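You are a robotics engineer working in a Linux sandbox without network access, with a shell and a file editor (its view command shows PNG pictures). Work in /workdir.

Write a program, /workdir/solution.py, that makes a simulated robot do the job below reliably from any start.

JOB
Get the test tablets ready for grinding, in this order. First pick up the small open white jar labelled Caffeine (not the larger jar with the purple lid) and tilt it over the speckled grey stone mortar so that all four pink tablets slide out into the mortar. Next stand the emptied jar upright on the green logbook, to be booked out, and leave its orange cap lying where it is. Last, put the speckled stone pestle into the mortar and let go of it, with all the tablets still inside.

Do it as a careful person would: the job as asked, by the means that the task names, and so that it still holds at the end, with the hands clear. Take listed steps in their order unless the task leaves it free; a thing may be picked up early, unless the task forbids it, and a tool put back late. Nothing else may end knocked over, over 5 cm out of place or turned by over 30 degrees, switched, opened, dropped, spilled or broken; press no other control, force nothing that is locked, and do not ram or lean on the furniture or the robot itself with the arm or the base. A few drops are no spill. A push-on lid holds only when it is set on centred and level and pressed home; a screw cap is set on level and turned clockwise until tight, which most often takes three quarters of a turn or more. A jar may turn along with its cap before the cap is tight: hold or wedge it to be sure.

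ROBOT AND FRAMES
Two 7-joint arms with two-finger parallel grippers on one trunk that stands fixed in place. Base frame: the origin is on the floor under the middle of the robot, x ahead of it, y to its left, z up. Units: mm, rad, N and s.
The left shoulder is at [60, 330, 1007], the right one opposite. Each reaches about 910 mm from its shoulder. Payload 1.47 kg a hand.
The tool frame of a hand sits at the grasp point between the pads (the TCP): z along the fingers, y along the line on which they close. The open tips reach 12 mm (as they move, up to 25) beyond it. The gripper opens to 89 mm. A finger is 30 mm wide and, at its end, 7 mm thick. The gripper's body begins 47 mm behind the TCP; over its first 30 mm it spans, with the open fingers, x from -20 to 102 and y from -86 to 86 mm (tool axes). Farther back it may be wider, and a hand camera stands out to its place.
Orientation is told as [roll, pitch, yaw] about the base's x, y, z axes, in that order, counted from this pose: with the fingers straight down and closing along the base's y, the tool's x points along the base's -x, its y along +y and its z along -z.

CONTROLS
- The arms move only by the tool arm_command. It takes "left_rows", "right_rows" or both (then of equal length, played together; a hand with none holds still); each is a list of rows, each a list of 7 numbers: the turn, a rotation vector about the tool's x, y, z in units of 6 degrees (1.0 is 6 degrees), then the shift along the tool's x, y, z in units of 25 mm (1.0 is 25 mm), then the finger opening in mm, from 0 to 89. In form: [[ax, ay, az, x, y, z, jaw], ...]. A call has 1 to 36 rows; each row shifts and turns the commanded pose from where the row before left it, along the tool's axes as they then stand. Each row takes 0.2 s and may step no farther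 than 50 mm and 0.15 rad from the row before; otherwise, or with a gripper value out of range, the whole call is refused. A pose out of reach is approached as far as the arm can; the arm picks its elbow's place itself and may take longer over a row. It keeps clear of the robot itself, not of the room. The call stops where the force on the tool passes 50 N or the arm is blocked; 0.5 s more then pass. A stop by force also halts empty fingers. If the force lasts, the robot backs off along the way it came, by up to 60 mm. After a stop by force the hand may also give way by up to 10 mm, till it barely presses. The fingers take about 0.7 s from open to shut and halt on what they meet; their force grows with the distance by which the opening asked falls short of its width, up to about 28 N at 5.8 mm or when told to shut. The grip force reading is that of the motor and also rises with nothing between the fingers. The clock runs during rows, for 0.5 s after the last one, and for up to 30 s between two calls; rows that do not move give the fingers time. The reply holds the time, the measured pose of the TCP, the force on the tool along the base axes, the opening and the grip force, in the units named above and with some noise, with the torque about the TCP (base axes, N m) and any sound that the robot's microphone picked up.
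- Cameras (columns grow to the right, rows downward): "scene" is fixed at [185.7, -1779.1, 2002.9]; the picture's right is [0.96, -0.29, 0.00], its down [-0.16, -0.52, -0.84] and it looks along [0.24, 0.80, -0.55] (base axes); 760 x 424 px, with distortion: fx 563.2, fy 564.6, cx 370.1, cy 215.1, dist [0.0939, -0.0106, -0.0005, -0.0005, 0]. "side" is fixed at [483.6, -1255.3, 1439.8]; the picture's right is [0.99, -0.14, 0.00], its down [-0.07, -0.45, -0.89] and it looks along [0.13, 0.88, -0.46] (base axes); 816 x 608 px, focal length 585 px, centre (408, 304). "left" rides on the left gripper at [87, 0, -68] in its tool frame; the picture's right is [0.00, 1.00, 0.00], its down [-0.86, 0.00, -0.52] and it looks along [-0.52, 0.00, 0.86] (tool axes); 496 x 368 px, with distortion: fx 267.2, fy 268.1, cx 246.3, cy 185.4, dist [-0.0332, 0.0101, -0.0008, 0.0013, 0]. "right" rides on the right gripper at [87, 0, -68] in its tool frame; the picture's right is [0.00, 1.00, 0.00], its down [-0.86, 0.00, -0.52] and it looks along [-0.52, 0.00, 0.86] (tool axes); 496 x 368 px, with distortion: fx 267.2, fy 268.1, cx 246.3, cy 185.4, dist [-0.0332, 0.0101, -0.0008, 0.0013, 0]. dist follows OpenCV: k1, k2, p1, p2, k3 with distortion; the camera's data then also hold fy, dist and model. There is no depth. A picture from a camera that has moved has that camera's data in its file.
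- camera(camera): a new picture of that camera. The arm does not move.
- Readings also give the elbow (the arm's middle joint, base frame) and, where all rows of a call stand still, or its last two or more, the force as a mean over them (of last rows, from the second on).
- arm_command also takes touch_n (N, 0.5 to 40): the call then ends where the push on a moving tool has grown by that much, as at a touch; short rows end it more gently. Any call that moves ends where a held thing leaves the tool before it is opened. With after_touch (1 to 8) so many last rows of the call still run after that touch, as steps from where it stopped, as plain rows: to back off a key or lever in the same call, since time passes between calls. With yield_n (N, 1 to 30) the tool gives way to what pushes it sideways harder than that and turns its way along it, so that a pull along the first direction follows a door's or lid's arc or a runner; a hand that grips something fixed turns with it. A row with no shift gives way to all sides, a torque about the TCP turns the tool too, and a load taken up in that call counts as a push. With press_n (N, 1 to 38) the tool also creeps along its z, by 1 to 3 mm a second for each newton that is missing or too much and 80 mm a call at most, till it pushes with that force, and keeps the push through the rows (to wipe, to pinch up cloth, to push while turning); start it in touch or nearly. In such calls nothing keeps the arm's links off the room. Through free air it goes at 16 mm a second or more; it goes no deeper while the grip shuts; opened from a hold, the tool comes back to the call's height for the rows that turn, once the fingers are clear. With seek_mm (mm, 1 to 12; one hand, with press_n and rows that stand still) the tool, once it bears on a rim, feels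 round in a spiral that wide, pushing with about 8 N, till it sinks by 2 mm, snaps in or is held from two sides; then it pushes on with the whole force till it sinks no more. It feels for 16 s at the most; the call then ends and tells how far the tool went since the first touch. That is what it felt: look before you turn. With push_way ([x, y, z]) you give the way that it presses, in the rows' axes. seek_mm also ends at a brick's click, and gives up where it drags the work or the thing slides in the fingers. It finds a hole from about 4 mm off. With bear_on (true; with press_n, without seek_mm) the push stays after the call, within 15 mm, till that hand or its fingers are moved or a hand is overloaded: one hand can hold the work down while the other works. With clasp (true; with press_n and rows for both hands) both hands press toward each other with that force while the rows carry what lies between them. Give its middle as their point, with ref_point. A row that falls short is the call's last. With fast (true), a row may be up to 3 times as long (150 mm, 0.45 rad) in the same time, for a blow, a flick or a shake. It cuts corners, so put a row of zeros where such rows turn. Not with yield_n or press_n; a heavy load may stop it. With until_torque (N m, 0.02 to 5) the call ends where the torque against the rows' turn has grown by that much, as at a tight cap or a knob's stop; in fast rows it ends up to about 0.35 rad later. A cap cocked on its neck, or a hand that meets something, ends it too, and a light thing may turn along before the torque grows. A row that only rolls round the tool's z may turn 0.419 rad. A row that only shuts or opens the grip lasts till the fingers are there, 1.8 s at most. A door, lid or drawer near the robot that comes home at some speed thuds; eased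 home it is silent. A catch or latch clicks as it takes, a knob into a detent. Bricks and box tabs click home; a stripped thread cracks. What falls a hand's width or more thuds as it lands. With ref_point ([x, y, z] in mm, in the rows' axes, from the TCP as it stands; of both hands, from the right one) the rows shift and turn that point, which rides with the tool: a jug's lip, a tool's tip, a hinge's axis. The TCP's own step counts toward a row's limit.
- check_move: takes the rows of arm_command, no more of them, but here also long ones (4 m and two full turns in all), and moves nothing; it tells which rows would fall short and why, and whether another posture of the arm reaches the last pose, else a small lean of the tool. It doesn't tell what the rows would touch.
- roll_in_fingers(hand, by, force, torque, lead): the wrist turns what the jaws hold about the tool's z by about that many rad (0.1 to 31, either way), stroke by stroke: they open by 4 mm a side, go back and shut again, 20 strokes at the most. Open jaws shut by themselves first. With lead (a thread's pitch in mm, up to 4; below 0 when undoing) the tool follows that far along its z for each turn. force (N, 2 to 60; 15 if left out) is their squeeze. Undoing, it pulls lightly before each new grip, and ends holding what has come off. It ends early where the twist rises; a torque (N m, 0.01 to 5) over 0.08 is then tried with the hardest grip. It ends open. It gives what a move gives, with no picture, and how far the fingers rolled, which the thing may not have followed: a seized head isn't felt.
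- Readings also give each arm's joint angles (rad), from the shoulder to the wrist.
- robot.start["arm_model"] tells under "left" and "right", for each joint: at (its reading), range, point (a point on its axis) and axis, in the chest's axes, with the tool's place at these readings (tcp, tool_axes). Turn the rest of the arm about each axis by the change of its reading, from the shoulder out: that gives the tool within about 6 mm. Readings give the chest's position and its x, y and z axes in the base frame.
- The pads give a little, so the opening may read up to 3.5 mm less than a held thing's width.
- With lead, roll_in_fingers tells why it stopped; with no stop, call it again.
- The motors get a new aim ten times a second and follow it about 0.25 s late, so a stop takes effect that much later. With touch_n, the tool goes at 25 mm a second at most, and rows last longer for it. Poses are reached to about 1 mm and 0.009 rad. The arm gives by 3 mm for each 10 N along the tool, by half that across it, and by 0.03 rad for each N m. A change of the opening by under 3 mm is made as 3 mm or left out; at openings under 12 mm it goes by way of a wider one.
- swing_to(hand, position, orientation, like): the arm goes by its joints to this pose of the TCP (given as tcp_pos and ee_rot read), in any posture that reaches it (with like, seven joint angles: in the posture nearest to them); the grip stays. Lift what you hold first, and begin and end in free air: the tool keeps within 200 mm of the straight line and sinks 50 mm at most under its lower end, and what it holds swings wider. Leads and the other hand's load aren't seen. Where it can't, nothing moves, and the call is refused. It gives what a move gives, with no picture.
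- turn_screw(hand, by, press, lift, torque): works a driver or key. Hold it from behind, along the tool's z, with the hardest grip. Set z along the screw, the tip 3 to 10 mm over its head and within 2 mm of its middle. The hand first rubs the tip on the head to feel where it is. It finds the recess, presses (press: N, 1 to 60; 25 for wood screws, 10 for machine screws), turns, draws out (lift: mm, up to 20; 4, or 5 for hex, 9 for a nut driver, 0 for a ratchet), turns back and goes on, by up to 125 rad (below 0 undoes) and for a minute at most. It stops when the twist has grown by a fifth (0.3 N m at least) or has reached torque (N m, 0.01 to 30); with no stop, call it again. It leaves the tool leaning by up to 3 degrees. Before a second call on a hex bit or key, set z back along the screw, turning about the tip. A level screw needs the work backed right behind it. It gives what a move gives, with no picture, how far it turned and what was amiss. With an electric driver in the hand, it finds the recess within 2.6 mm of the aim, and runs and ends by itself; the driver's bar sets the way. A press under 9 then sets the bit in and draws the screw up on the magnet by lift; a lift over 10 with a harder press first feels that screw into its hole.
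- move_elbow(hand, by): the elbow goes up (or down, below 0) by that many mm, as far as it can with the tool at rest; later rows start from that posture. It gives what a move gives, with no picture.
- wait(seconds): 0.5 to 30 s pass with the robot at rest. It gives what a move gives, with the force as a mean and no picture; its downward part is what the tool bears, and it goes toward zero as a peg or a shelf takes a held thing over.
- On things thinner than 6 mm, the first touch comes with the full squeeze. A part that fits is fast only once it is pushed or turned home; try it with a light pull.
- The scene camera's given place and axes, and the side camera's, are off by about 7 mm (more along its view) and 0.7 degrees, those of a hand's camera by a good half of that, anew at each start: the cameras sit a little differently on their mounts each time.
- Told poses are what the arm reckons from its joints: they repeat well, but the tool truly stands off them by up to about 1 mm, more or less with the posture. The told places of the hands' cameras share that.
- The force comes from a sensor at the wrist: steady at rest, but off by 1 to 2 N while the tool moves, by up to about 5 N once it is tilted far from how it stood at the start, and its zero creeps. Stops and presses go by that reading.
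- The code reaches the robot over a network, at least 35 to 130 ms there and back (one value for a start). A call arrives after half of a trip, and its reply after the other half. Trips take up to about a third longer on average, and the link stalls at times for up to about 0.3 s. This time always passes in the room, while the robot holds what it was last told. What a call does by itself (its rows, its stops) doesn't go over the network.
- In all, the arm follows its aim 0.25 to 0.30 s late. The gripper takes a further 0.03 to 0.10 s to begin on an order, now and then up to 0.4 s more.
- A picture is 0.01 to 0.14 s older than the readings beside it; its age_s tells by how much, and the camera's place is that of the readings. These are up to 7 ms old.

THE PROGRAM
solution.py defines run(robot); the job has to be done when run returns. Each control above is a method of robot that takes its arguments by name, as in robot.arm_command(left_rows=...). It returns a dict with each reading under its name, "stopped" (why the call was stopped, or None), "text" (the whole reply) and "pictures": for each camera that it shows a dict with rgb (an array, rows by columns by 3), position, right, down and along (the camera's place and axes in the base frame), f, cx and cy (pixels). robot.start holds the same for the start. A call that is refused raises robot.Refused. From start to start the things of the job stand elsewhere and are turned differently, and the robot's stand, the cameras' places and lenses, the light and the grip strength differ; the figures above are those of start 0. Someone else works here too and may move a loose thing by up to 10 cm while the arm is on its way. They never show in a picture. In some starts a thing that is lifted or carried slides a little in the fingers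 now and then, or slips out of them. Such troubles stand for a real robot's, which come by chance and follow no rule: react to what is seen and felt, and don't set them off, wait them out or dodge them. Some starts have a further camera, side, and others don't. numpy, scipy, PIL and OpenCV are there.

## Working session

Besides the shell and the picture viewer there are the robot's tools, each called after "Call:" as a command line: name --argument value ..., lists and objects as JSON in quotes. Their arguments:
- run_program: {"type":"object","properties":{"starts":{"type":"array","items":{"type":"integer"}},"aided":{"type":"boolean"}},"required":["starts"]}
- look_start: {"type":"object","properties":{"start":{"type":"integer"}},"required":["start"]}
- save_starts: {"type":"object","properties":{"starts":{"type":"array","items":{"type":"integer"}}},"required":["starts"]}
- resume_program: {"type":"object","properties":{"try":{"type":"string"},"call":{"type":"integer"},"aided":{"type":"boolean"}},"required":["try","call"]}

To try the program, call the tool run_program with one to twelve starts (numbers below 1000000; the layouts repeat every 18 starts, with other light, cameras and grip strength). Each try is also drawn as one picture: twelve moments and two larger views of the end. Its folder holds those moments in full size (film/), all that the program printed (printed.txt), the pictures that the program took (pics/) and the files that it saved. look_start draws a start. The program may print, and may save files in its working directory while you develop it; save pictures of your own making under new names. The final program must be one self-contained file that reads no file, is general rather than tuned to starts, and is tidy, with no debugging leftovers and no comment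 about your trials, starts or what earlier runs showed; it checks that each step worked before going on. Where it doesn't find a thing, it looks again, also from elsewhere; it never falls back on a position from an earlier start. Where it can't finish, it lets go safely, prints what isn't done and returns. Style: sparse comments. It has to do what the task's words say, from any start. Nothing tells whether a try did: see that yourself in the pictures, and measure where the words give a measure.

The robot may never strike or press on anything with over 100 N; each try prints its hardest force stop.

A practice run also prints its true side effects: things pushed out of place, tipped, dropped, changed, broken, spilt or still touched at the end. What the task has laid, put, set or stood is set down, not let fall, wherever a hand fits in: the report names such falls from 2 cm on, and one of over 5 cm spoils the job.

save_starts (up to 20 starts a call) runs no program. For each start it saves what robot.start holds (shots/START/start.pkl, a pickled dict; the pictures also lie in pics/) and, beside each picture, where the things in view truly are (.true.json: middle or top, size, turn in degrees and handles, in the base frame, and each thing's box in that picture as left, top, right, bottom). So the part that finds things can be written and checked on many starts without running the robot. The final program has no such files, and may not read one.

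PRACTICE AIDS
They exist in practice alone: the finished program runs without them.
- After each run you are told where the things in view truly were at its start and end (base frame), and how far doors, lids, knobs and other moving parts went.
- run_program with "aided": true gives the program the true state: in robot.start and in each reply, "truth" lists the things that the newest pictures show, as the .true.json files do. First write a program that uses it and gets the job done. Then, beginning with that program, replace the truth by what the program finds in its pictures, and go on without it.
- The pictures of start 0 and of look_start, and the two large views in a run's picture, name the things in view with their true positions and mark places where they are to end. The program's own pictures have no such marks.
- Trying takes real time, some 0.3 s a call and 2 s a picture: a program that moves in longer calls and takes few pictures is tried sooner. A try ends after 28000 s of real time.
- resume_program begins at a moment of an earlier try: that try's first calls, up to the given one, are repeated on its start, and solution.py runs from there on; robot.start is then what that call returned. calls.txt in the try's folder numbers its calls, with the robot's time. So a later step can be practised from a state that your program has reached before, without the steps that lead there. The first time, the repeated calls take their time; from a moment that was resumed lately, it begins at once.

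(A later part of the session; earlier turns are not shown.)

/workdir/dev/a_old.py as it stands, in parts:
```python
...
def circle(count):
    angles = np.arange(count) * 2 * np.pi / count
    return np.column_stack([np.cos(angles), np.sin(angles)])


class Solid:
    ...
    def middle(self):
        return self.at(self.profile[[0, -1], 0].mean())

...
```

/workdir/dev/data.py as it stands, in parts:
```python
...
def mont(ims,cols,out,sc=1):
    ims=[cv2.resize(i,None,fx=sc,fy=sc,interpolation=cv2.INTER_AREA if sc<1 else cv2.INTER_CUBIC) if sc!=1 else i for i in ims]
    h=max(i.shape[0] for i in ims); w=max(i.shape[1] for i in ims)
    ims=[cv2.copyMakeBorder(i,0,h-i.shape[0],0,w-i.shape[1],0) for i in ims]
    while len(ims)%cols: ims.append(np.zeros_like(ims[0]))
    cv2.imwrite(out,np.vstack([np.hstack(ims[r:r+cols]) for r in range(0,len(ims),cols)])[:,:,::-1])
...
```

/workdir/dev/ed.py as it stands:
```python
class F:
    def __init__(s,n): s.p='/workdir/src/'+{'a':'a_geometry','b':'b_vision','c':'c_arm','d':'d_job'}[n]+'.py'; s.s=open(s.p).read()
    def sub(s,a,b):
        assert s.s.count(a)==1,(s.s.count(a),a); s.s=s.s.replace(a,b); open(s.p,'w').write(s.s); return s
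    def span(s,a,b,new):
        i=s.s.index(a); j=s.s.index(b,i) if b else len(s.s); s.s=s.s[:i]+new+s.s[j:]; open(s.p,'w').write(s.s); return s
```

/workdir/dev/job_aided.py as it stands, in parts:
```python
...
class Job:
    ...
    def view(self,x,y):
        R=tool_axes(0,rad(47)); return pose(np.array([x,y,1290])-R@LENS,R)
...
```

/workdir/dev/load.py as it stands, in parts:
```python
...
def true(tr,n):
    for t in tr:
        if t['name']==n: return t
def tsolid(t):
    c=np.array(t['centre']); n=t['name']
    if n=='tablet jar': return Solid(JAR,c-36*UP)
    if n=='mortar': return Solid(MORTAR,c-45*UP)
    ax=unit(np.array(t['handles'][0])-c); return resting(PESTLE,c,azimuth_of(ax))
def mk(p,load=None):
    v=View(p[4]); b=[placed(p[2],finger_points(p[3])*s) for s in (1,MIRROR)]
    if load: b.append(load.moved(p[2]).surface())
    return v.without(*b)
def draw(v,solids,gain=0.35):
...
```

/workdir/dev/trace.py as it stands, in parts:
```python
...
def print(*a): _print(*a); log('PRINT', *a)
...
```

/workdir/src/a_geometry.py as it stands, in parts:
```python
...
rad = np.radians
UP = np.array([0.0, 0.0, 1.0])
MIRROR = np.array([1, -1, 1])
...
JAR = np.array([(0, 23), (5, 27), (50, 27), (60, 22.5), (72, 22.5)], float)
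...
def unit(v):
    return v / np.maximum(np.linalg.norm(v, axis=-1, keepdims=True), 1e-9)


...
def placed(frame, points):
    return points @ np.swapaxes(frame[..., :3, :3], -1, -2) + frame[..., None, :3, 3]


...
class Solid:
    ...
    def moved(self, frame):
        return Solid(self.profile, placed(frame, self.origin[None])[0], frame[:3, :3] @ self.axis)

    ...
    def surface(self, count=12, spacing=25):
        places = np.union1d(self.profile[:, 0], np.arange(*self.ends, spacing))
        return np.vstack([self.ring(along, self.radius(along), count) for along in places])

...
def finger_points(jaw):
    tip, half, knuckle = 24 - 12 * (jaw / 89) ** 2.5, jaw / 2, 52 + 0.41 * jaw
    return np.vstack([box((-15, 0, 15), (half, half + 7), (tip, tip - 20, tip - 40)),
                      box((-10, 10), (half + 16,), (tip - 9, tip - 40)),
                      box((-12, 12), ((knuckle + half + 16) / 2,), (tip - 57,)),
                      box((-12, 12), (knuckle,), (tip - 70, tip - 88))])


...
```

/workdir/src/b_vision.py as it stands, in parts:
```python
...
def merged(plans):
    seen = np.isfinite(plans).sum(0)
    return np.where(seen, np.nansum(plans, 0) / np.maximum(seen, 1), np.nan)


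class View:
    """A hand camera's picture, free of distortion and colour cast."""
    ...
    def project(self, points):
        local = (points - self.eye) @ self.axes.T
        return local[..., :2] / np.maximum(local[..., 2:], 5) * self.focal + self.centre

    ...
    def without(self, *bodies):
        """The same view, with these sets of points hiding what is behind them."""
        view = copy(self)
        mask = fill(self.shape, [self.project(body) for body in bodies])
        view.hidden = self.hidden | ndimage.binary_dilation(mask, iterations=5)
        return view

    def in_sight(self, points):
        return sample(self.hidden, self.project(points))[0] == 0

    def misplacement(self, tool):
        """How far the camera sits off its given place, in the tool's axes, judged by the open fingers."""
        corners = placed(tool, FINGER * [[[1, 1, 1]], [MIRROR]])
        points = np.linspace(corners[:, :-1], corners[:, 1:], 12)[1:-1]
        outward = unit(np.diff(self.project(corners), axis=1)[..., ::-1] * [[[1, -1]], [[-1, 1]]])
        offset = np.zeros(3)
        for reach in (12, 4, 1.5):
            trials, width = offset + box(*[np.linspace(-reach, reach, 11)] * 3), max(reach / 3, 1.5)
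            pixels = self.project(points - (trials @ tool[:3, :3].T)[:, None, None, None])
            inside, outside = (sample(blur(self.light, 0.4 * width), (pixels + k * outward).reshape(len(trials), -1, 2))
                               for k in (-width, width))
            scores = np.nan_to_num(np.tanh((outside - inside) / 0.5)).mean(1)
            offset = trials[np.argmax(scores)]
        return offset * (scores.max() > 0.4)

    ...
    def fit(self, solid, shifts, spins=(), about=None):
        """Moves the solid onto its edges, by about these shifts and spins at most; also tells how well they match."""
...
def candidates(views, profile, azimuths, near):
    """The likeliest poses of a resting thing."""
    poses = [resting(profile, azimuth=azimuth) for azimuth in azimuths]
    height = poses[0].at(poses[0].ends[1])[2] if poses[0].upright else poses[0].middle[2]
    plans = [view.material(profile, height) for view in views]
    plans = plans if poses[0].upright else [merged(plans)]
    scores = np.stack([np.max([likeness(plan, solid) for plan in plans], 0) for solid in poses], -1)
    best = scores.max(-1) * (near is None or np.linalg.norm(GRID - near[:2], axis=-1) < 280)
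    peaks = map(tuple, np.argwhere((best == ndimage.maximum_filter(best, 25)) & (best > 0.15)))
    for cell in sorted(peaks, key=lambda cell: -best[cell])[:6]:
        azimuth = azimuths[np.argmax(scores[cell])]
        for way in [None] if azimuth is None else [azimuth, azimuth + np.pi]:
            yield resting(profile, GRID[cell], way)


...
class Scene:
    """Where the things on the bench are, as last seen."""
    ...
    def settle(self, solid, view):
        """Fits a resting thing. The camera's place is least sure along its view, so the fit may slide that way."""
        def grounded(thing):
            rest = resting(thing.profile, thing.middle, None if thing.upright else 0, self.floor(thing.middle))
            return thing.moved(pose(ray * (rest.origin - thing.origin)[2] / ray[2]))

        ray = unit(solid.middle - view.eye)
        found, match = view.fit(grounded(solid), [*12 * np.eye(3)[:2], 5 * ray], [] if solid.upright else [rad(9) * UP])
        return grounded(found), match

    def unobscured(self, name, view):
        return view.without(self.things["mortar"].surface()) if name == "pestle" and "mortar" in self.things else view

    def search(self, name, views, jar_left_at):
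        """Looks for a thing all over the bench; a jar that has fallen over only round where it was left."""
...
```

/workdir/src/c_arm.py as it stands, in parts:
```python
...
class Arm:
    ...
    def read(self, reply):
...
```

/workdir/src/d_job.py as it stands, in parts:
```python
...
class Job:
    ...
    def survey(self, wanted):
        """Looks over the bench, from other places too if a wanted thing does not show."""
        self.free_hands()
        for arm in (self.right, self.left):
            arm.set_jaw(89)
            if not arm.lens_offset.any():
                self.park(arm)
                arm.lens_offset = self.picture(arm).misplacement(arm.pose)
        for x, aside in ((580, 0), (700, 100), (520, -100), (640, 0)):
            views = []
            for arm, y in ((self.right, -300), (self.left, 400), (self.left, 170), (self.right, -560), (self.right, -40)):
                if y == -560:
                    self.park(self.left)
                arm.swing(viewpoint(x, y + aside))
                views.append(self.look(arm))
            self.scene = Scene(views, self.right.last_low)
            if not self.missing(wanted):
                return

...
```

```bash
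cd /workdir && cat dev/load.py dev/c7.py dev/fake.py dev/trace.py dev/l2.sh build.sh; ls runs | tail -20
```

```text
import sys; sys.path.insert(0,'/workdir/dev')
for f in ('a_geometry','b_vision'): exec(compile(open(f'/workdir/src/{f}.py').read(),f,'exec'))
from data import *
import time
np.set_printoptions(precision=2,suppress=True,linewidth=200)
def true(tr,n):
    for t in tr:
        if t['name']==n: return t
def tsolid(t):
    c=np.array(t['centre']); n=t['name']
    if n=='tablet jar': return Solid(JAR,c-36*UP)
    if n=='mortar': return Solid(MORTAR,c-45*UP)
    ax=unit(np.array(t['handles'][0])-c); return resting(PESTLE,c,azimuth_of(ax))
def mk(p,load=None):
    v=View(p[4]); b=[placed(p[2],finger_points(p[3])*s) for s in (1,MIRROR)]
    if load: b.append(load.moved(p[2]).surface())
    return v.without(*b)
def draw(v,solids,gain=0.35):
    im=np.repeat(np.clip(60*np.exp(v.light*0.8),0,255).astype(np.uint8)[...,None],3,2)
    im[v.hidden,2]=120
    im[v.colour(*PINK),0]=255
    im=cv2.resize(im,None,fx=2,fy=2,interpolation=cv2.INTER_CUBIC)
    for s,col in zip(solids,((0,255,0),(255,0,0),(255,255,0))*3):
        p,n=v.edges(s)
        for q in v.project(p): cv2.circle(im,tuple(np.round(q*2+0.5).astype(int).tolist()),1,col,-1)
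    return im
exec(open('/workdir/dev/load.py').read())
from multiprocessing import Pool
def f(d):
    P=pickle.load(open(d+'/pics.pkl','rb')); P=[p for p in P[:7] if p[0]=='survey']; P=P[-5:] if len(P)==7 else P[:5]
    off={h:View(P[k][4]).misplacement(P[k][2]) for h,k in (('right',0),('left',1))}
    V=[]
    for p in P: v=mk(p); v.eye=v.eye+p[2][:3,:3]@off[p[1]]; V.append(v)
    t0=time.time(); S=Scene(V,np.zeros(3)); T=[t for p in P for t in p[5]]
    return d[-11:],off['right'].round(),off['left'].round(),[round(float(np.linalg.norm(S.things[n].middle-true(T,m)['centre']))) if n in S else None for n,m in (('jar','tablet jar'),('mortar','mortar'),('pestle','pestle'))],round(time.time()-t0)
cv2.setNumThreads(1)
R=Pool(6).map(f,sorted(glob.glob('runs/0[12][068]_start*')))
print(len(R),R[0],R[-1],sep='\n'); print([r for r in R if None in r[3] or max(r[3])>6 or not r[1].any() or not r[2].any()]); print(np.max([r[3] for r in R if None not in r[3]],0))
import sys,pickle,glob,re; sys.path.insert(0,'/workdir/dev')
for f in ('a_geometry','b_vision','c_arm','d_job'): exec(compile(open(f'/workdir/src/{f}.py').read(),f,'exec'))
np.set_printoptions(precision=2,suppress=True,linewidth=200)
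class Fake:
    Refused=KeyError
    def __init__(s,n): s.start=pickle.load(open(f'/workdir/shots/{n%18}/start.pkl','rb'))
def put(arm,tool,seed=None):
    arm.joints=arm.postures(tool[None])[0] if seed is None else arm.solve(tool[None],np.array([seed],float),20)[0][0]
    arm.pose=tool; arm.position=tool[:3,3]; arm.facing=azimuth_of(tool[:3,2]); arm.pitch=-np.arcsin(np.clip(tool[2,2],-1,1))
def mk(p):
    v=View(p[4]); return v.without(*[placed(p[2],finger_points(p[3])*s) for s in (1,MIRROR)])


# ---- dev tracing ----
import pickle, time as _time, inspect as _inspect, traceback as _tb
np.set_printoptions(precision=2, suppress=True, linewidth=250)
_LOG = open('log.txt', 'w'); _PICS = []; _TRUTH = [[]]; _T = [0]
def log(*a): _LOG.write(f'{_T[0]:6.1f} ' + ' '.join(map(str, a)) + '\n'); _LOG.flush()
def _where():
    return '/'.join(f.function for f in _inspect.stack(0)[::-1] if f.function in dir(Job) and not f.function.startswith('_') and f.function not in ('picture','look'))
def _fmt(x):
    if isinstance(x, Solid): return f'S({x.middle.round(0)} {x.axis.round(2)})'
    if isinstance(x, (tuple, list)) and len(x) < 5: return '(' + ' '.join(_fmt(i) for i in x) + ')'
    if isinstance(x, (float, np.floating)): return f'{x:.2f}'
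    if isinstance(x, np.ndarray) and x.size < 8: return str(x)
    if isinstance(x, (str, int, bool, np.bool_, type(None))): return str(x)
    if isinstance(x, Arm): return x.hand
    return '.'
def _wrap(cls, name, extra=None):
    f = getattr(cls, name)
    def g(self, *a, **k):
        t0 = _time.process_time()
        r = f(self, *a, **k)
        log(name, *map(_fmt, a), '->', _fmt(r), extra(self, *a) if extra else '', f'[{_time.process_time()-t0:.1f}s]')
        return r
    setattr(cls, name, g)
def _true(n):
    n = {'jar': 'tablet jar'}.get(n, n)
    return ' '.join(f"TRUE {t['centre']} {t['tilt']}" for t in _TRUTH[0] if t['name'] == n)
def _grip(job, arm, view):
    h = arm.held(); n = 'jar' if h.profile is JAR else 'pestle'
    return f"along {arm.along():.0f} pitch {np.degrees(np.arcsin(-arm.load.axis[2])):.0f} rise {np.degrees(np.arcsin(h.axis[2])):.0f} mid {h.middle.round()} err {arm.lens_offset.round()} {_true(n)}"
_wrap(Job, 'measure_grip', _grip); _wrap(Job, 'drift', lambda j, a, n, *r: (_fmt(j.scene.things.get(n)) + _true(n)))
_wrap(Job, 'line_up'); _wrap(Job, 'inspect'); _wrap(Job, 'carry'); _wrap(Job, 'let_go')
_wrap(Job, 'survey', lambda j, *a: ' '.join(f'{n} {t.middle.round()}{"" if t.upright else t.axis.round(1)}' for n, t in j.scene.things.items()) + f' edge {j.scene.edge} book {None if j.scene.book is None else j.scene.book.mean(0)}')
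_wrap(Scene, 'find_book', lambda s, *a: None if s.book is None else s.book.mean(0)); _wrap(Arm, 'reaches')
_wrap(View, 'misplacement')
_fit = View.fit
def _fit2(self, *a, **k):
    r = _fit(self, *a, **k)
    if not _where().endswith('survey'): log('   fit', f'{r[1]:.2f}')
    return r
View.fit = _fit2
_rate = Arm.rate
def _rate2(self, *a):
    r = _rate(self, *a); log('   rate', len(r), 'finite', np.isfinite(r).sum(), 'min', r.min().round(1)); return r
Arm.rate = _rate2
class _Robot:
    def __init__(self, robot): self.r = robot; self.start = robot.start; self.Refused = robot.Refused; self.n = 0; self.last = robot.start
    def __getattr__(self, name):
        def call(**k):
            self.n += 1
            try: r = getattr(self.r, name)(**k)
            except self.r.Refused as e: log('REFUSED', name, str(e)[:200]); raise
            _T[0] = r.get('time', _T[0])
            if name == 'camera':
                h = k['camera']; _TRUTH[0] = r.get('truth', []); L = self.last
                axes = Rotation.from_euler("xyz", L[f"{h}_ee_rot"]).as_matrix() @ FINGERS_DOWN
                _PICS.append((_where(), h, pose(L[h + '_tcp_pos'], axes), L[h + '_finger_gap'], r['pictures'][h], _TRUTH[0]))
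                log(f'#{self.n} pic', len(_PICS) - 1, h, _where())
            elif name != 'check_move':
                self.last = r; h = k.get('hand') or ('left' if 'left_rows' in k else 'right')
                more = [l[:110] for l in r['text'].split('\n') if not l.startswith(('left_', 'right_', 'chest', 'time', 'stopped', 'truth')) and 'joints allow' not in l]
                log(f'#{self.n}', name, h, len(k.get(h + '_rows', [])), np.round(r[h + '_tcp_pos']), np.round(r[h + '_joint angles'], 1), 'gap', r[h + '_finger_gap'], 'F', r[h + '_contact_force'], (r['stopped'] or '')[:80], *more)
            elif 'fall short' in r['text']: log('check', r['text'][:250])
            return r
        return call
_run = run
_print = print
def print(*a): _print(*a); log('PRINT', *a)
def run(robot):
    try: _run(_Robot(robot))
    except Exception: print('\n'.join(l[:150] for l in _tb.format_exc().split('\n') if '^^' not in l and '~~' not in l)[-500:])
    finally: pickle.dump(_PICS, open('pics.pkl', 'wb'))
#!/bin/sh
# compact log between two times
awk -v a=$2 -v b=$3 '$1+0>=a && $1+0<=b' runs/$1/log.txt | grep -v "   fit\| pic \|reaches\|swing_to" | sed 's/\] \[[-0-9. ]*\] gap/] gap/; s/arm_command/cmd/; s/\[0\. 0\. 1\.\]//; s/\[[0-9.]*s\]$//; s/stopped in row/stop/; s/the force on the tool changed by as much.*/touch/; s/  */ /g; s/err \[[^]]*\]//; s/survey ([^)]*) -> None/survey/; s/measure_grip/grip/; s/ \. -> None//; s/ right / R /; s/ left / L /; s/\. / /g; s/\.0,/,/g' | cut -c1-${4:-135}
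#!/bin/sh
cd /workdir; cat src/a_geometry.py src/b_vision.py src/c_arm.py src/d_job.py > solution.py
for f in "$@"; do cat dev/$f.py >> solution.py; done
python3 -m py_compile solution.py && wc -l solution.py
020_start40
020_start41
020_start42
020_start43
020_start44
020_start45
020_start46
020_start47
020_start48
021_start44
022_start38
022_start47
022_start49
022_start50
022_start51
022_start52
022_start53
022_start54
022_start55
022_start57
```

```bash
cd /workdir && grep -n "survey\|PRINT" runs/022_start51/log.txt | cut -c1-260 | awk '/pic/{printf "%s ", $4; next} {print "\n" $0}'
```

```text
pic pic pic pic pic pic pic pic pic pic pic pic 
33:  49.8 survey . -> None big jar [ 798. -168.  892.] cap [ 720. -288.  858.] mortar [555. -16. 895.] jar [ 662. -148.  886.] pestle [644. 100. 867.][-1.  -0.2 -0. ] edge 564.0 book [ 584. -586.  863.] [32.8s]

200: 193.4 PRINT Setback: the load slipped out of the fingers.
pic pic pic pic pic pic pic pic pic pic 
228: 240.4 survey (pestle mortar) -> None big jar [ 798. -168.  892.] cap [ 720. -288.  858.] mortar [554. -16. 895.] jar [ 576. -589.  886.] pestle [620. 124. 867.][-0.9 -0.3 -0. ] edge 582.0 book None [28.3s]

276: 300.1 PRINT Done.
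```

```bash
cd /workdir && cat > dev/w4.py <<'E'
exec(open('/workdir/dev/load.py').read())
d=sys.argv[1]; a,b=int(sys.argv[2]),int(sys.argv[3])
P=pickle.load(open('runs/'+d+'/pics.pkl','rb'))
off={h:View(P[k][4]).misplacement(P[k][2]) for h,k in (('right',0),('left',1))}
V=[]
for p in P[a:b]: v=mk(p); v.eye=v.eye+p[2][:3,:3]@off[p[1]]; V.append(v)
S=Scene(V,np.zeros(3)); T=[t for p in P[a:b] for t in p[5]]
print(S.edge,{n:t.middle.round() for n,t in S.things.items()},None if S.book is None else S.book.mean(0))
for n in ('tablet jar','mortar','pestle'): print(n,true(T,n) and true(T,n)['centre'])
for name in sys.argv[4:]:
    profile,ways,best=S.KINDS[name]
    views=[S.unobscured(name,v) for v in V]
    for g in candidates(views,profile,ways[0],None):
        seeing=[v for v in views if v.in_sight(g.surface()).mean()>0.5]; seeing.sort(key=lambda v:np.linalg.norm(g.middle-v.eye))
        print(name,g.middle.round(),g.axis.round(1),[(views.index(v),S.settle(g,v)[0].middle.round(),round(S.settle(g,v)[1],2)) for v in seeing[:3]])
E
python3 dev/w4.py 022_start51 2 7 mortar pestle; cat dev/data.py | head -40
```

```text
500.0 {'big jar': array([ 798., -168.,  892.]), 'cap': array([ 718., -288.,  858.]), 'mortar': array([553., -27., 895.]), 'jar': array([ 660., -148.,  886.]), 'pestle': array([644.,  98., 867.])} [ 586. -582.  863.]
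tablet jar [662.0, -150.0, 886.0]
mortar [552.0, -19.0, 895.0]
pestle [644.0, 98.0, 869.0]
mortar [556. -42. 895.] [0. 0. 1.] [(4, array([552., -24., 895.]), np.float32(0.33)), (0, array([553., -27., 895.]), np.float32(0.63))]
mortar [634. 162. 895.] [0. 0. 1.] [(2, array([649., 162., 895.]), np.float32(0.18)), (4, array([643., 147., 895.]), np.float32(0.16)), (1, array([636., 149., 895.]), np.float32(0.18))]
mortar [632. 120. 895.] [0. 0. 1.] [(2, array([632., 118., 895.]), np.float32(0.19)), (4, array([618., 134., 895.]), np.float32(0.21)), (1, array([636., 138., 895.]), np.float32(0.22))]
mortar [918. 122. 895.] [0. 0. 1.] [(2, array([914., 105., 895.]), np.float32(0.19)), (4, array([927., 131., 895.]), np.float32(0.29)), (1, array([930., 119., 895.]), np.float32(0.28))]
mortar [934.   8. 895.] [0. 0. 1.] [(4, array([925.,  20., 895.]), np.float32(0.28)), (2, array([925.,  23., 895.]), np.float32(0.09)), (0, array([946.,  -4., 895.]), np.float32(0.24))]
mortar [910. 276. 895.] [0. 0. 1.] [(2, array([919., 276., 895.]), np.float32(0.33)), (1, array([918., 285., 895.]), np.float32(0.17)), (4, array([922., 282., 895.]), np.float32(0.19))]
pestle [644.  96. 867.] [ 1.  0. -0.] [(2, array([644.,  98., 867.]), np.float32(0.55)), (4, array([644.,  98., 867.]), np.float32(0.61)), (1, array([646.,  98., 867.]), np.float32(0.57))]
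pestle [644.  96. 867.] [-1.  0. -0.] [(2, array([644.,  98., 867.]), np.float32(0.81)), (4, array([646., 100., 867.]), np.float32(0.83)), (1, array([648., 100., 867.]), np.float32(0.83))]
pestle [790. 174. 867.] [-0.3  1.  -0. ] [(2, array([780., 184., 867.]), np.float32(0.36)), (4, array([780., 176., 867.]), np.float32(0.38)), (1, array([784., 188., 867.]), np.float32(0.32))]
pestle [790. 174. 867.] [ 0.3 -1.  -0. ] [(2, array([778., 188., 867.]), np.float32(0.44)), (4, array([778., 182., 867.]), np.float32(0.38)), (1, array([780., 188., 867.]), np.float32(0.34))]
pestle [410. -28. 867.] [ 0.  1. -0.] [(4, array([406., -28., 867.]), np.float32(0.36))]
pestle [410. -28. 867.] [-0. -1. -0.] [(4, array([406., -26., 867.]), np.float32(0.36))]
pestle [ 868. -592.  867.] [ 0.  1. -0.] [(3, array([ 868., -600.,  867.]), np.float32(0.43)), (0, array([ 864., -600.,  867.]), np.float32(0.47))]
pestle [ 868. -592.  867.] [-0. -1. -0.] [(3, array([ 868., -608.,  867.]), np.float32(0.37)), (0, array([ 864., -582.,  867.]), np.float32(0.51))]
pestle [410.   8. 867.] [ 0.  1. -0.] [(4, array([410.,  20., 867.]), np.float32(0.31))]
pestle [410.   8. 867.] [-0. -1. -0.] [(4, array([406.,   8., 867.]), np.float32(0.3))]
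pestle [1010.    0.  867.] [-1.   0.3 -0. ] [(4, array([1018.,   -2.,  867.]), np.float32(0.37))]
pestle [1010.    0.  867.] [ 1.  -0.3 -0. ] [(4, array([1014.,    4.,  867.]), np.float32(0.41)), (2, array([1020.,    6.,  867.]), np.float32(0.44)), (0, array([1018.,   14.,  867.]), np.float32(0.38))]
import pickle, glob, numpy as np, cv2
def runs(pattern='runs/00[78]_start*/pics.pkl'):
    out={}
    for f in sorted(glob.glob(pattern)):
        out[int(f.split('start')[1].split('/')[0])]=pickle.load(open(f,'rb'))
    return dict(sorted(out.items()))
def mont(ims,cols,out,sc=1):
    ims=[cv2.resize(i,None,fx=sc,fy=sc,interpolation=cv2.INTER_AREA if sc<1 else cv2.INTER_CUBIC) if sc!=1 else i for i in ims]
    h=max(i.shape[0] for i in ims); w=max(i.shape[1] for i in ims)
    ims=[cv2.copyMakeBorder(i,0,h-i.shape[0],0,w-i.shape[1],0) for i in ims]
    while len(ims)%cols: ims.append(np.zeros_like(ims[0]))
    cv2.imwrite(out,np.vstack([np.hstack(ims[r:r+cols]) for r in range(0,len(ims),cols)])[:,:,::-1])
def label(im,t):
    im=np.ascontiguousarray(im).copy(); cv2.putText(im,str(t),(4,14),0,0.45,(255,255,0),1); return im
```

```bash
cd /workdir && cat >> dev/load.py <<'E'
def offsets(P): return {h:View(P[k][4]).misplacement(P[k][2]) for h,k in (('right',0),('left',1))}
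def mk2(p,off,load=None):
    v=View(p[4],p[2][:3,:3]@off[p[1]]); b=[placed(p[2],finger_points(p[3])*s) for s in (1,MIRROR)]
    if load: b.append(load.moved(p[2]).surface())
    return v.without(*b)
E
sed -i 's/^for p in P\[a:b\]: v=mk(p).*/V=[mk2(p,off) for p in P[a:b]]/' dev/w4.py
cat >> dev/w4.py <<'E'
mont([draw(v,[tsolid(true(T,'mortar'))]) for v in V],3,'v/a.png',0.6)
E
python3 dev/w4.py 022_start51 2 7 mortar
```

```text
502.0 {'big jar': array([ 798., -168.,  892.]), 'cap': array([ 718., -288.,  858.]), 'jar': array([ 660., -148.,  886.]), 'pestle': array([646., 100., 867.])} [ 586. -582.  863.]
tablet jar [662.0, -150.0, 886.0]
mortar [552.0, -19.0, 895.0]
pestle [644.0, 98.0, 869.0]
mortar [556. -40. 895.] [0. 0. 1.] [(4, array([552., -25., 895.]), np.float32(0.3))]
mortar [634. 162. 895.] [0. 0. 1.] [(2, array([649., 162., 895.]), np.float32(0.18)), (4, array([643., 147., 895.]), np.float32(0.16)), (1, array([636., 149., 895.]), np.float32(0.2))]
mortar [632. 120. 895.] [0. 0. 1.] [(2, array([632., 118., 895.]), np.float32(0.19)), (4, array([626., 135., 895.]), np.float32(0.2)), (1, array([636., 138., 895.]), np.float32(0.23))]
mortar [918. 122. 895.] [0. 0. 1.] [(2, array([914., 105., 895.]), np.float32(0.19)), (4, array([927., 131., 895.]), np.float32(0.29)), (1, array([930., 119., 895.]), np.float32(0.28))]
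mortar [934.   8. 895.] [0. 0. 1.] [(4, array([925.,  20., 895.]), np.float32(0.28)), (2, array([925.,  23., 895.]), np.float32(0.09)), (0, array([946.,  -4., 895.]), np.float32(0.24))]
mortar [910. 276. 895.] [0. 0. 1.] [(2, array([919., 276., 895.]), np.float32(0.33)), (1, array([918., 285., 895.]), np.float32(0.17)), (4, array([922., 282., 895.]), np.float32(0.19))]
```

View /workdir/v/a.png

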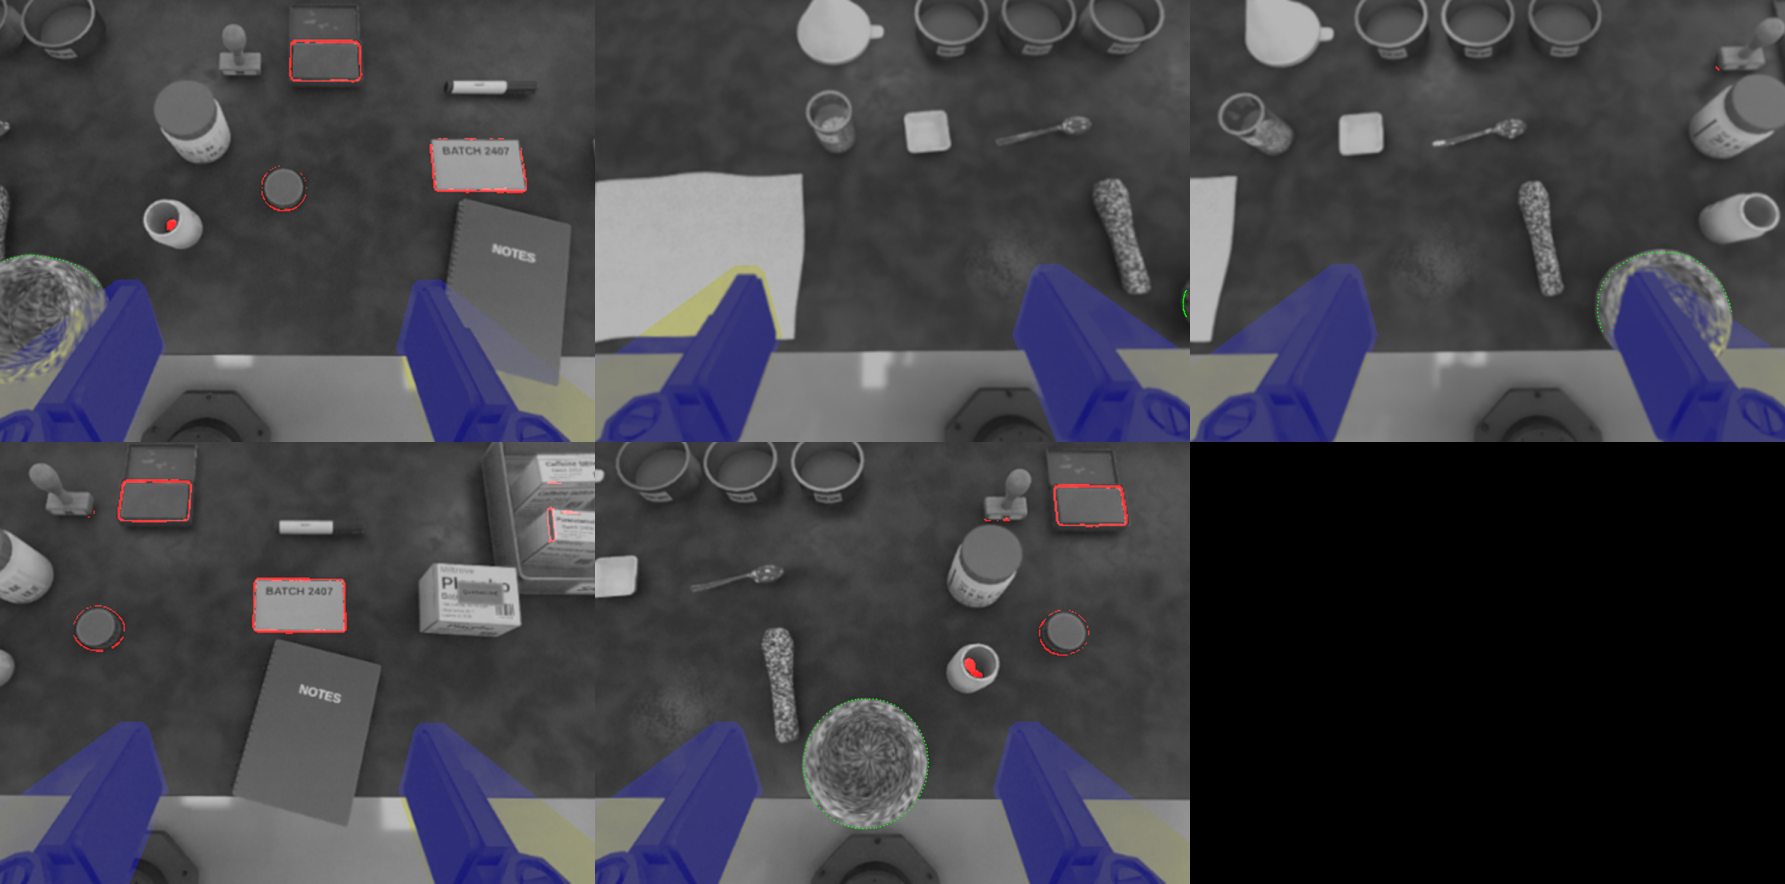

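```bash
cd /workdir && python3 - <<'E'
exec(open('/workdir/dev/ed.py').read())
F('b').sub('''        ray = unit(solid.middle - view.eye)
        found, match = view.fit(grounded(solid), [*12 * np.eye(3)[:2], 5 * ray], [] if solid.upright else [rad(9) * UP])
        return grounded(found), match
''','''        ray = unit(solid.middle - view.eye)
        for _ in range(2):
            start = grounded(solid)
            solid, match = view.fit(start, [*12 * np.eye(3)[:2], 5 * ray], [] if solid.upright else [rad(9) * UP])
            if np.abs(solid.middle - start.middle).max() < 11:
                break
        return grounded(solid), match
''')
F('b').sub("plans = plans if poses[0].upright else [merged(plans)]","plans = plans if profile is JAR and poses[0].upright else [merged(plans)]")
F('b').sub("for reach in (12, 4, 1.5):","for reach in (16, 5, 1.5):")
F('d').sub('''        for x, aside in ((580, 0), (700, 100), (520, -100), (640, 0)):
            views = []
''','''        views = []
        for x, aside in ((580, 0), (700, 100), (520, -100), (640, 0)):
''')
E
cat > dev/c7.py <<'E'
exec(open('/workdir/dev/load.py').read())
from multiprocessing import Pool
def f(d):
    P=pickle.load(open(d+'/pics.pkl','rb')); P=[p for p in P[:7] if p[0]=='survey']
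    off=offsets(P); P=P[-5:] if P[0][2][0,3]!=P[2][2][0,3] and abs(P[0][2][0,3]-P[2][2][0,3])>50 else P[:5]
    V=[mk2(p,off) for p in P]
    t0=time.time(); S=Scene(V,np.zeros(3)); T=[t for p in P for t in p[5]]
    return d[-11:],off['right'].round(),off['left'].round(),[round(float(np.linalg.norm(S.things[n].middle-true(T,m)['centre']))) if n in S else None for n,m in (('jar','tablet jar'),('mortar','mortar'),('pestle','pestle'))],round(time.time()-t0),S.edge,S.book is not None
cv2.setNumThreads(1)
R=Pool(6).map(f,sorted(glob.glob('runs/0[12][0268]_start*')))
print(len(R),R[0],R[-1],sep='\n'); print([r for r in R if None in r[3] or max(r[3])>5 or not r[1].any() or not r[2].any() or not r[6]]); print(np.max([r[3] for r in R if None not in r[3]],0), np.mean([r[3] for r in R if None not in r[3]],0)); print(sorted(r[5] for r in R))
E
nproc; time python3 dev/c7.py
```

```text
2
45
('/012_start1', array([-3.,  3., -3.]), array([ 2., -0.,  5.]), [5, 3, 3], 44, np.float64(548.0), True)
('022_start57', array([-5.,  0., 15.]), array([-2., -0.,  3.]), [2, 3, 5], 39, np.float64(504.0), True)
[('016_start21', array([ 0.,  0., -0.]), array([ 1., -4., -3.]), [4, 3, 3], 46, np.float64(504.0), True), ('016_start25', array([-0.,  0.,  0.]), array([-4.,  4., -4.]), [4, 4, 2], 37, np.float64(498.0), True), ('016_start35', array([-0., -0.,  0.]), array([ 2.,  2., -1.]), [3, 3, 4], 42, np.float64(500.0), True), ('018_start21', array([ 0.,  0., -0.]), array([-0., -4., -3.]), [4, 3, 3], 38, np.float64(504.0), True), ('018_start35', array([-0., -0.,  0.]), array([ 2.,  2., -1.]), [3, 3, 4], 46, np.float64(498.0), True), ('020_start39', array([-0.,  0.,  0.]), array([-1.,  1.,  2.]), [5, 5, 3], 44, np.float64(498.0), True), ('020_start40', array([-0., -0., -0.]), array([-4.,  2.,  5.]), [0, 1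, 3], 43, np.float64(500.0), True), ('022_start54', array([-1.,  1., 13.]), array([ 3.,  0., -3.]), [1, 1, 7], 38, np.float64(552.0), True)]
[5 5 7] [2.71 2.09 3.18]
[np.float64(498.0), np.float64(498.0), np.float64(498.0), np.float64(498.0), np.float64(500.0), np.float64(500.0), np.float64(500.0), np.float64(502.0), np.float64(504.0), np.float64(504.0), np.float64(504.0), np.float64(504.0), np.float64(546.0), np.float64(546.0), np.float64(546.0), np.float64(548.0), np.float64(548.0), np.float64(548.0), np.float64(548.0), np.float64(548.0), np.float64(548.0), np.float64(548.0), np.float64(548.0), np.float64(548.0), np.float64(548.0), np.float64(548.0), np.float64(548.0), np.float64(548.0), np.float64(548.0), np.float64(548.0), np.float64(548.0), np.float64(550.0), np.float64(550.0), np.float64(550.0), np.float64(550.0), np.float64(550.0), np.float64(550.0), np.float64(550.0), np.float64(550.0), np.float64(550.0), np.float64(552.0), np.float64(552.0), np.float64(552.0), np.float64(598.0), np.float64(598.0)]
real	5m41.632s
user	10m43.399s
sys	0m29.419s
```

```bash
cd /workdir && grep -H "edge" runs/02*/log.txt | sed 's/log.txt.*edge/ edge/; s/book.*//; s/runs.//' | tr '\n' ' ' | cut -c1-1500; echo; grep -H misplacement runs/022*/log.txt | sed 's/log.txt.*->//; s/runs.//; s/\[[0-9.]*s\]//' | tr '\n' ' ' ; cat > dev/c8.py <<'E'
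exec(open('/workdir/dev/load.py').read())
for d in sorted(glob.glob('runs/022_*')):
    P=pickle.load(open(d+'/pics.pkl','rb')); o=offsets(P); print(d[-7:],o['right'].round(1),o['left'].round(1))
E
python3 dev/c8.py
```

```text
020_start37/ edge 552.0  020_start38/ edge 550.0  020_start38/ edge 550.0  020_start38/ edge 550.0  020_start38/ edge 550.0  020_start38/ edge 550.0  020_start38/ edge 550.0  020_start38/ edge 550.0  020_start38/ edge 550.0  020_start38/ edge 552.0  020_start38/ edge 550.0  020_start38/ edge 550.0  020_start38/ edge 550.0  020_start38/ edge 550.0  020_start38/ edge 550.0  020_start39/ edge 498.0  020_start40/ edge 500.0  020_start41/ edge 546.0  020_start42/ edge 554.0  020_start43/ edge 498.0  020_start44/ edge 546.0  020_start44/ edge 546.0  020_start44/ edge 546.0  020_start44/ edge 546.0  020_start44/ edge 546.0  020_start44/ edge 546.0  020_start44/ edge 546.0  020_start44/ edge 546.0  020_start44/ edge 546.0  020_start44/ edge 546.0  020_start44/ edge 546.0  020_start44/ edge 546.0  020_start44/ edge 546.0  020_start44/ edge 546.0  020_start45/ edge 598.0  020_start46/ edge 550.0  020_start47/ edge 550.0  020_start47/ edge 550.0  020_start47/ edge 550.0  020_start47/ edge 550.0  020_start47/ edge 550.0  020_start47/ edge 550.0  020_start47/ edge 550.0  020_start47/ edge 550.0  020_start47/ edge 550.0  020_start47/ edge 550.0  020_start47/ edge 550.0  020_start47/ edge 550.0  020_start48/ edge 548.0  021_start44/ edge 546.0  022_start38/ edge 550.0  022_start47/ edge 548.0  022_start49/ edge 550.0  022_start50/ edge 548.0  022_start51/ edge 564.0  022_start51/ edge 582.0  022_start52/ edge 550.0  022_start52/ edge 550.0  022_start52/ edge 550.0  022_start53/ edge 504.0  

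022_start38/ [-3.5  1.3  3. ]   022_start38/ [-3.7  2.9  0.5]   022_start47/ [-5.9  7.4  1.1]   022_start47/ [4.  2.4 4. ]   022_start49/ [-2.7  3.5  5.6]   022_start49/ [ 0.   1.3 -1.8]   022_start50/ [-4.3  1.1 10.7]   022_start50/ [-2.7  0.8 -0.5]   022_start51/ [-1.6  6.4  2.9]   022_start51/ [-6.7 -2.7 -0.5]   022_start52/ [ 0.5  1.3 -4.5]   022_start52/ [-3.2  1.3  5.7]   022_start53/ [-5.1  1.6 11.2]   022_start53/ [-5.3  0.5  8.2]   022_start54/ [-0.5  0.5 12.8]   022_start54/ [ 2.7  0.  -2.7]   022_start55/ [ 3.5 -3.2 -0.8]   022_start55/ [-3.2 -4.3  1.8]   022_start57/ [-5.6  0.2 14.9]   022_start57/ [-1.9 -0.3  3. ]   start38 [-3.5  1.3  2.9] [-3.6  2.9  0.4]
start47 [-6.1  7.4  1.4] [3.9 2.5 4.2]
start49 [-2.8  3.5  5.7] [ 0.   1.3 -1.9]
start50 [-4.2  1.  10.6] [-2.8  0.7 -0.5]
start51 [-1.5  6.4  2.8] [-6.7 -2.5 -0.4]
start52 [ 0.6  1.4 -4.7] [-3.2  1.3  5.6]
start53 [-4.9  1.5 11.3] [-5.1  0.3  8. ]
start54 [-0.7  0.7 12.9] [ 2.9  0.  -2.9]
start55 [ 3.5 -3.2 -0.6] [-3.2 -4.2  1.9]
start57 [-5.4  0.3 14.7] [-1.9 -0.3  2.9]
```

```bash
cd /workdir && cat > dev/w5.py <<'E'
exec(open('/workdir/dev/load.py').read())
P=pickle.load(open('runs/020_start45/pics.pkl','rb'))
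ims=[]
for p in (P[0],P[4]):
    v=View(p[4]); im=np.ascontiguousarray(p[4]['rgb']).copy()
    for x,c in ((550,(255,0,0)),(598,(0,255,0))):
        for q in v.project(np.array([[x,y,850.] for y in range(-700,400,20)])): cv2.circle(im,tuple(np.round(q).astype(int).tolist()),1,c,-1)
    ims.append(im)
mont(ims,2,'v/a.png')
E
python3 dev/w5.py
```

```text
(no output)
```

View /workdir/v/a.png

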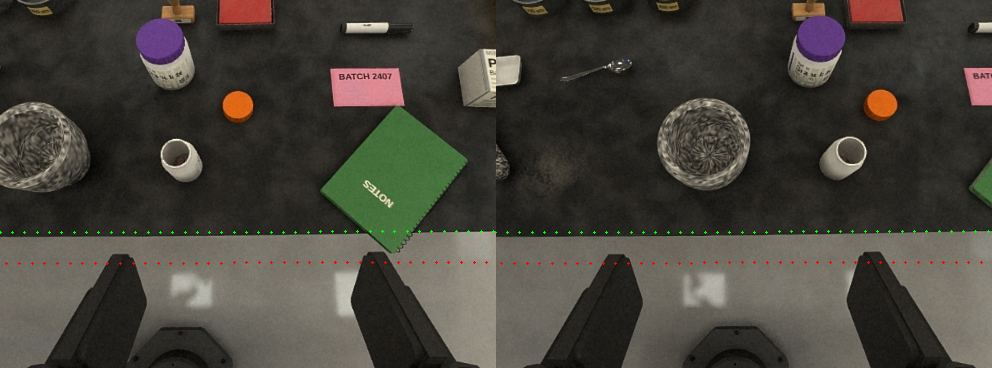

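```bash
cd /workdir && ./build.sh trace
```

```text
1186 solution.py
```

Call:
run_program --starts '[51]' --aided true

```text
start 51: the program ran to its end; ended at 319 s after 184 calls; force stops 0; side effects: none; picture: runs/023_start51/film.png
truly, at the start (base frame, mm): tablet jar middle [662.0, -150.0, 886.0], turned 76.0 degrees; mortar middle [552.0, -19.0, 895.0], turned 4.0 degrees; sample logbook middle [587.0, -581.0, 856.0], turned -104.0 degrees; pestle middle [644.0, 98.0, 869.0], turned 10.0 degrees
truly, at the end (base frame, mm): tablet jar middle [580.0, -577.0, 899.0], turned 108.0 degrees; mortar middle [552.0, -19.0, 895.0], turned 4.0 degrees; tablet middle [571.0, 2.0, 881.0], turned 76.0 degrees; tablet middle [524.0, -24.0, 877.0], turned -52.0 degrees; sample logbook middle [587.0, -581.0, 856.0], turned -104.0 degrees; pestle middle [559.0, -46.0, 938.0], turned 102.0 degrees; bench towel middle [629.0, 678.0, 851.0], its own corners [[508.0, 829.0, 852.0], [517.0, 531.0, 852.0], [740.0, 531.0, 851.0], [732.0, 829.0, 851.0]], 100% lying open
truly, parts that move: prep bench sixth medium drawer slides from 0 (shut) to 380 (open) mm: 0 at the start, 0 to 0 on the way, 0 at the end
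Setback: the load slipped down and has landed.
Setback: the load slipped out of the fingers.
Setback: the load slipped down and has landed.
Done.
```

```bash
cd /workdir && dev/l2.sh 023_start51 0 400 | grep -v "rate\|cmd\|line_up" | cut -c1-125 | head -80; ls runs/023_start51 runs/023_start51/film
```

```text
 3.8 misplacement  -> [-1.9 6.1 2.9] 
 7.6 misplacement  -> [-6.1 -2.9 -0.6] 
 20.0 find_book  0.30 -> True [ 586 -582 863.] 
 20.0 survey big jar [ 798 -168 892.] cap [ 718 -288 858.] mortar [552 -18 895.] jar [ 660 -148 886.] pestle [646 100 867.][-
 42.5 drift R jar -> 3.75 S([ 663 -150 886.] )TRUE [662, -150, 886.0] 0 
 44.0 drift R jar 0.35 -> 0.00 S([ 663 -150 886.] )TRUE [662, -150, 886.0] 0 
 47.4 drift R jar 0.30 -> 1.35 S([ 664 -149 886.] )TRUE [662, -150, 886.0] 0 
 50.5 grip R along 37 pitch 24 rise 88 mid [ 663 -149 901.]  TRUE [662, -150, 903.0] 0 
 54.8 grip R along 37 pitch 26 rise 89 mid [ 624 -134 895.]  TRUE [622, -136, 897.0] 2 
 58.2 grip R along 37 pitch 26 rise 89 mid [ 584 -116 1008.]  TRUE [583, -119, 1011.0] 2 
 58.2 carry R [552.5 -18 972 ] 1.57 -> ( .) 
 58.2 grip R along 37 pitch 26 rise 89 mid [ 585 -116 1008.]  TRUE [583, -119, 1011.0] 2 
 58.2 drift R mortar -> 3.09 S([556 -17 895.] )TRUE [552, -19, 895.0] 0 
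 58.2 grip R along 37 pitch 26 rise 89 mid [ 584 -116 1008.]  TRUE [583, -119, 1011.0] 2 
 58.2 drift R mortar -> 0.00 S([556 -17 895.] )TRUE [552, -19, 895.0] 0 
 77.8 #42 wait R 0 [554 -35 994.] gap 52.8 F [-1, 0.8, -0.9] 
 86.5 grip R along 37 pitch 25 rise 58 mid [ 534 -120 1017.]  TRUE [532, -121, 1020.0] 32 
 86.5 inspect R -> (0 4) 
 89.7 grip R along 36 pitch 24 rise 64 mid [ 555 -165 940.]  TRUE [553, -166, 942.0] 26 
 91.2 grip R along 36 pitch 24 rise 67 mid [ 566 -189 916.]  TRUE [564, -190, 919.0] 22 
 92.7 grip R along 67 pitch 43 rise 88 mid [ 557 -253 888.]  TRUE [555, -254, 887.0] 3 
 96.3 PRINT Setback: the load slipped down and has landed.
 114.6 find_book  0.30 -> True [ 586 -582 863.] 
 114.6 survey big jar [ 798 -168 892.] cap [ 718 -288 858.] mortar [552 -18 895.] jar [ 554 -254 886.] pestle [646 100 867.][
 130.4 drift R jar -> 1.06 S([ 555 -255 886.] )TRUE [554, -256, 886.0] 0 
 132.0 drift R jar 0.35 -> 1.06 S([ 554 -256 886.] )TRUE [554, -256, 886.0] 0 
 135.4 drift R jar 0.30 -> 1.50 S([ 556 -256 886.] )TRUE [554, -256, 886.0] 0 
 138.6 grip R along 38 pitch 23 rise 87 mid [ 556 -256 899.]  TRUE [555, -256, 901.0] 0 
 141.8 PRINT Setback: the load slipped out of the fingers.
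 160.2 find_book  0.30 -> True [ 586 -582 863.] 
 160.2 survey big jar [ 798 -168 892.] cap [ 718 -288 858.] mortar [552 -18 895.] jar [ 630 -302 877.][ 1 -0.3 0 ] pestle [64
 182.3 drift R jar -> 1.23 S([ 629 -302 877.] [ 0.95 -0.3 0 ])TRUE [631, -303, 876.0] 91 
 184.0 drift R jar 0.35 -> 0.48 S([ 631 -303 877.] [ 0.95 -0.3 0 ])TRUE [631, -303, 876.0] 91 
 188.1 drift R jar 0.30 -> 1.42 S([ 634 -304 877.] [ 0.96 -0.28 0 ])TRUE [631, -303, 876.0] 91 
 191.9 grip R along 36 pitch 2 rise -2 mid [ 629 -301 890.]  TRUE [631, -302, 892.0] 91 
 194.4 grip R along 36 pitch 1 rise 13 mid [ 627 -332 908.]  TRUE [628, -333, 910.0] 76 
 196.3 grip R along 36 pitch 1 rise 37 mid [ 618 -375 916.]  TRUE [618, -376, 918.0] 52 
 198.0 grip R along 35 pitch 1 rise 60 mid [ 605 -416 918.]  TRUE [605, -416, 920.0] 29 
 199.9 grip R along 36 pitch 2 rise 76 mid [ 595 -455 915.]  TRUE [593, -454, 917.0] 13 
 201.5 grip R along 36 pitch 2 rise 76 mid [ 594 -499 915.]  TRUE [593, -498, 917.0] 14 
 203.3 grip R along 36 pitch 1 rise 75 mid [ 591 -542 913.]  TRUE [590, -542, 915.0] 13 
 205.2 grip R along 36 pitch 2 rise 76 mid [ 589 -586 917.]  TRUE [588, -586, 919.0] 14 
 205.2 carry R [ 586 -582 881.11] 1.33 ->  
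 205.2 find_book (   .) 0.10 -> True [ 584 -574 863.] 
 217.1 let_go R 863.00 8 -> S([ 589 -587 903.] [ 0.17 -0.18 0.97]) 
 217.1 find_book (.) 0.40 -> True [ 586 -580 863.] 
 230.8 drift L pestle -> 3.96 S([647 97 867.] [-0.98 -0.18 -0.04])TRUE [644, 98, 869.0] 0 
 232.5 drift L pestle 0.35 -> 1.03 S([645 98 867.] [-0.98 -0.18 -0.04])TRUE [644, 98, 869.0] 0 
 236.3 drift L pestle 0.30 -> 0.70 S([643 98 867.] [-0.98 -0.18 -0.04])TRUE [644, 98, 869.0] 0 
 239.2 grip L along 116 pitch 31 rise 20 mid [693 105 870.]  TRUE [645, 96, 869.0] 18 
 241.0 PRINT Setback: the load slipped down and has landed.
 263.3 find_book  0.30 -> True [ 586 -582 863.] 
 263.3 survey big jar [ 798 -168 892.] cap [ 718 -288 858.] mortar [553 -18 895.] jar [ 580 -577 899.] pestle [646 98 867.][-
 285.4 drift L pestle -> 4.20 S([648 95 867.] [-0.98 -0.2 -0.04])TRUE [645, 96, 869.0] 18 
 287.1 drift L pestle 0.35 -> 2.30 S([646 96 867.] [-0.98 -0.18 -0.04])TRUE [645, 96, 869.0] 18 
 290.9 drift L pestle 0.30 -> 1.39 S([642 96 867.] [-0.98 -0.18 -0.04])TRUE [645, 96, 869.0] 18 
 294.1 grip L along 63 pitch 8 rise -2 mid [648 95 883.]  TRUE [646, 94, 885.0] 21 
 302.1 grip L along 63 pitch 8 rise 62 mid [ 563 121 1029.]  TRUE [564, 121, 1029.0] 65 
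 302.1 carry L [552.5 -18 980 ] 1.08 -> (.) 
 302.1 grip L along 63 pitch 8 rise 62 mid [ 563 121 1029.]  TRUE [564, 120, 1029.0] 65 
 302.1 drift L mortar -> 0.00 S([553 -18 895.] )TRUE [552, -19, 895.0] 0 
 309.2 grip L along 66 pitch 2 rise 57 mid [ 555 -31 1036.]  TRUE [556, -33, 1034.0] 65 
 309.2 carry L [552.5 -18 990 ] 1.08 -> (.) 
 317.3 let_go L 874.00 28 -> S([555 -31 946.] [ 0.11 -0.54 0.83]) 
 319.5 PRINT Done.
runs/023_start51:
calls.txt
film
film.png
log.txt
pics
pics.pkl
printed.txt
solution.py

runs/023_start51/film:
00_0s.png
01_20s.png
02_41s.png
03_62s.png
04_85s.png
05_103s.png
06_127s.png
07_153s.png
08_202s.png
09_238s.png
10_280s.png
11_319s.png
```

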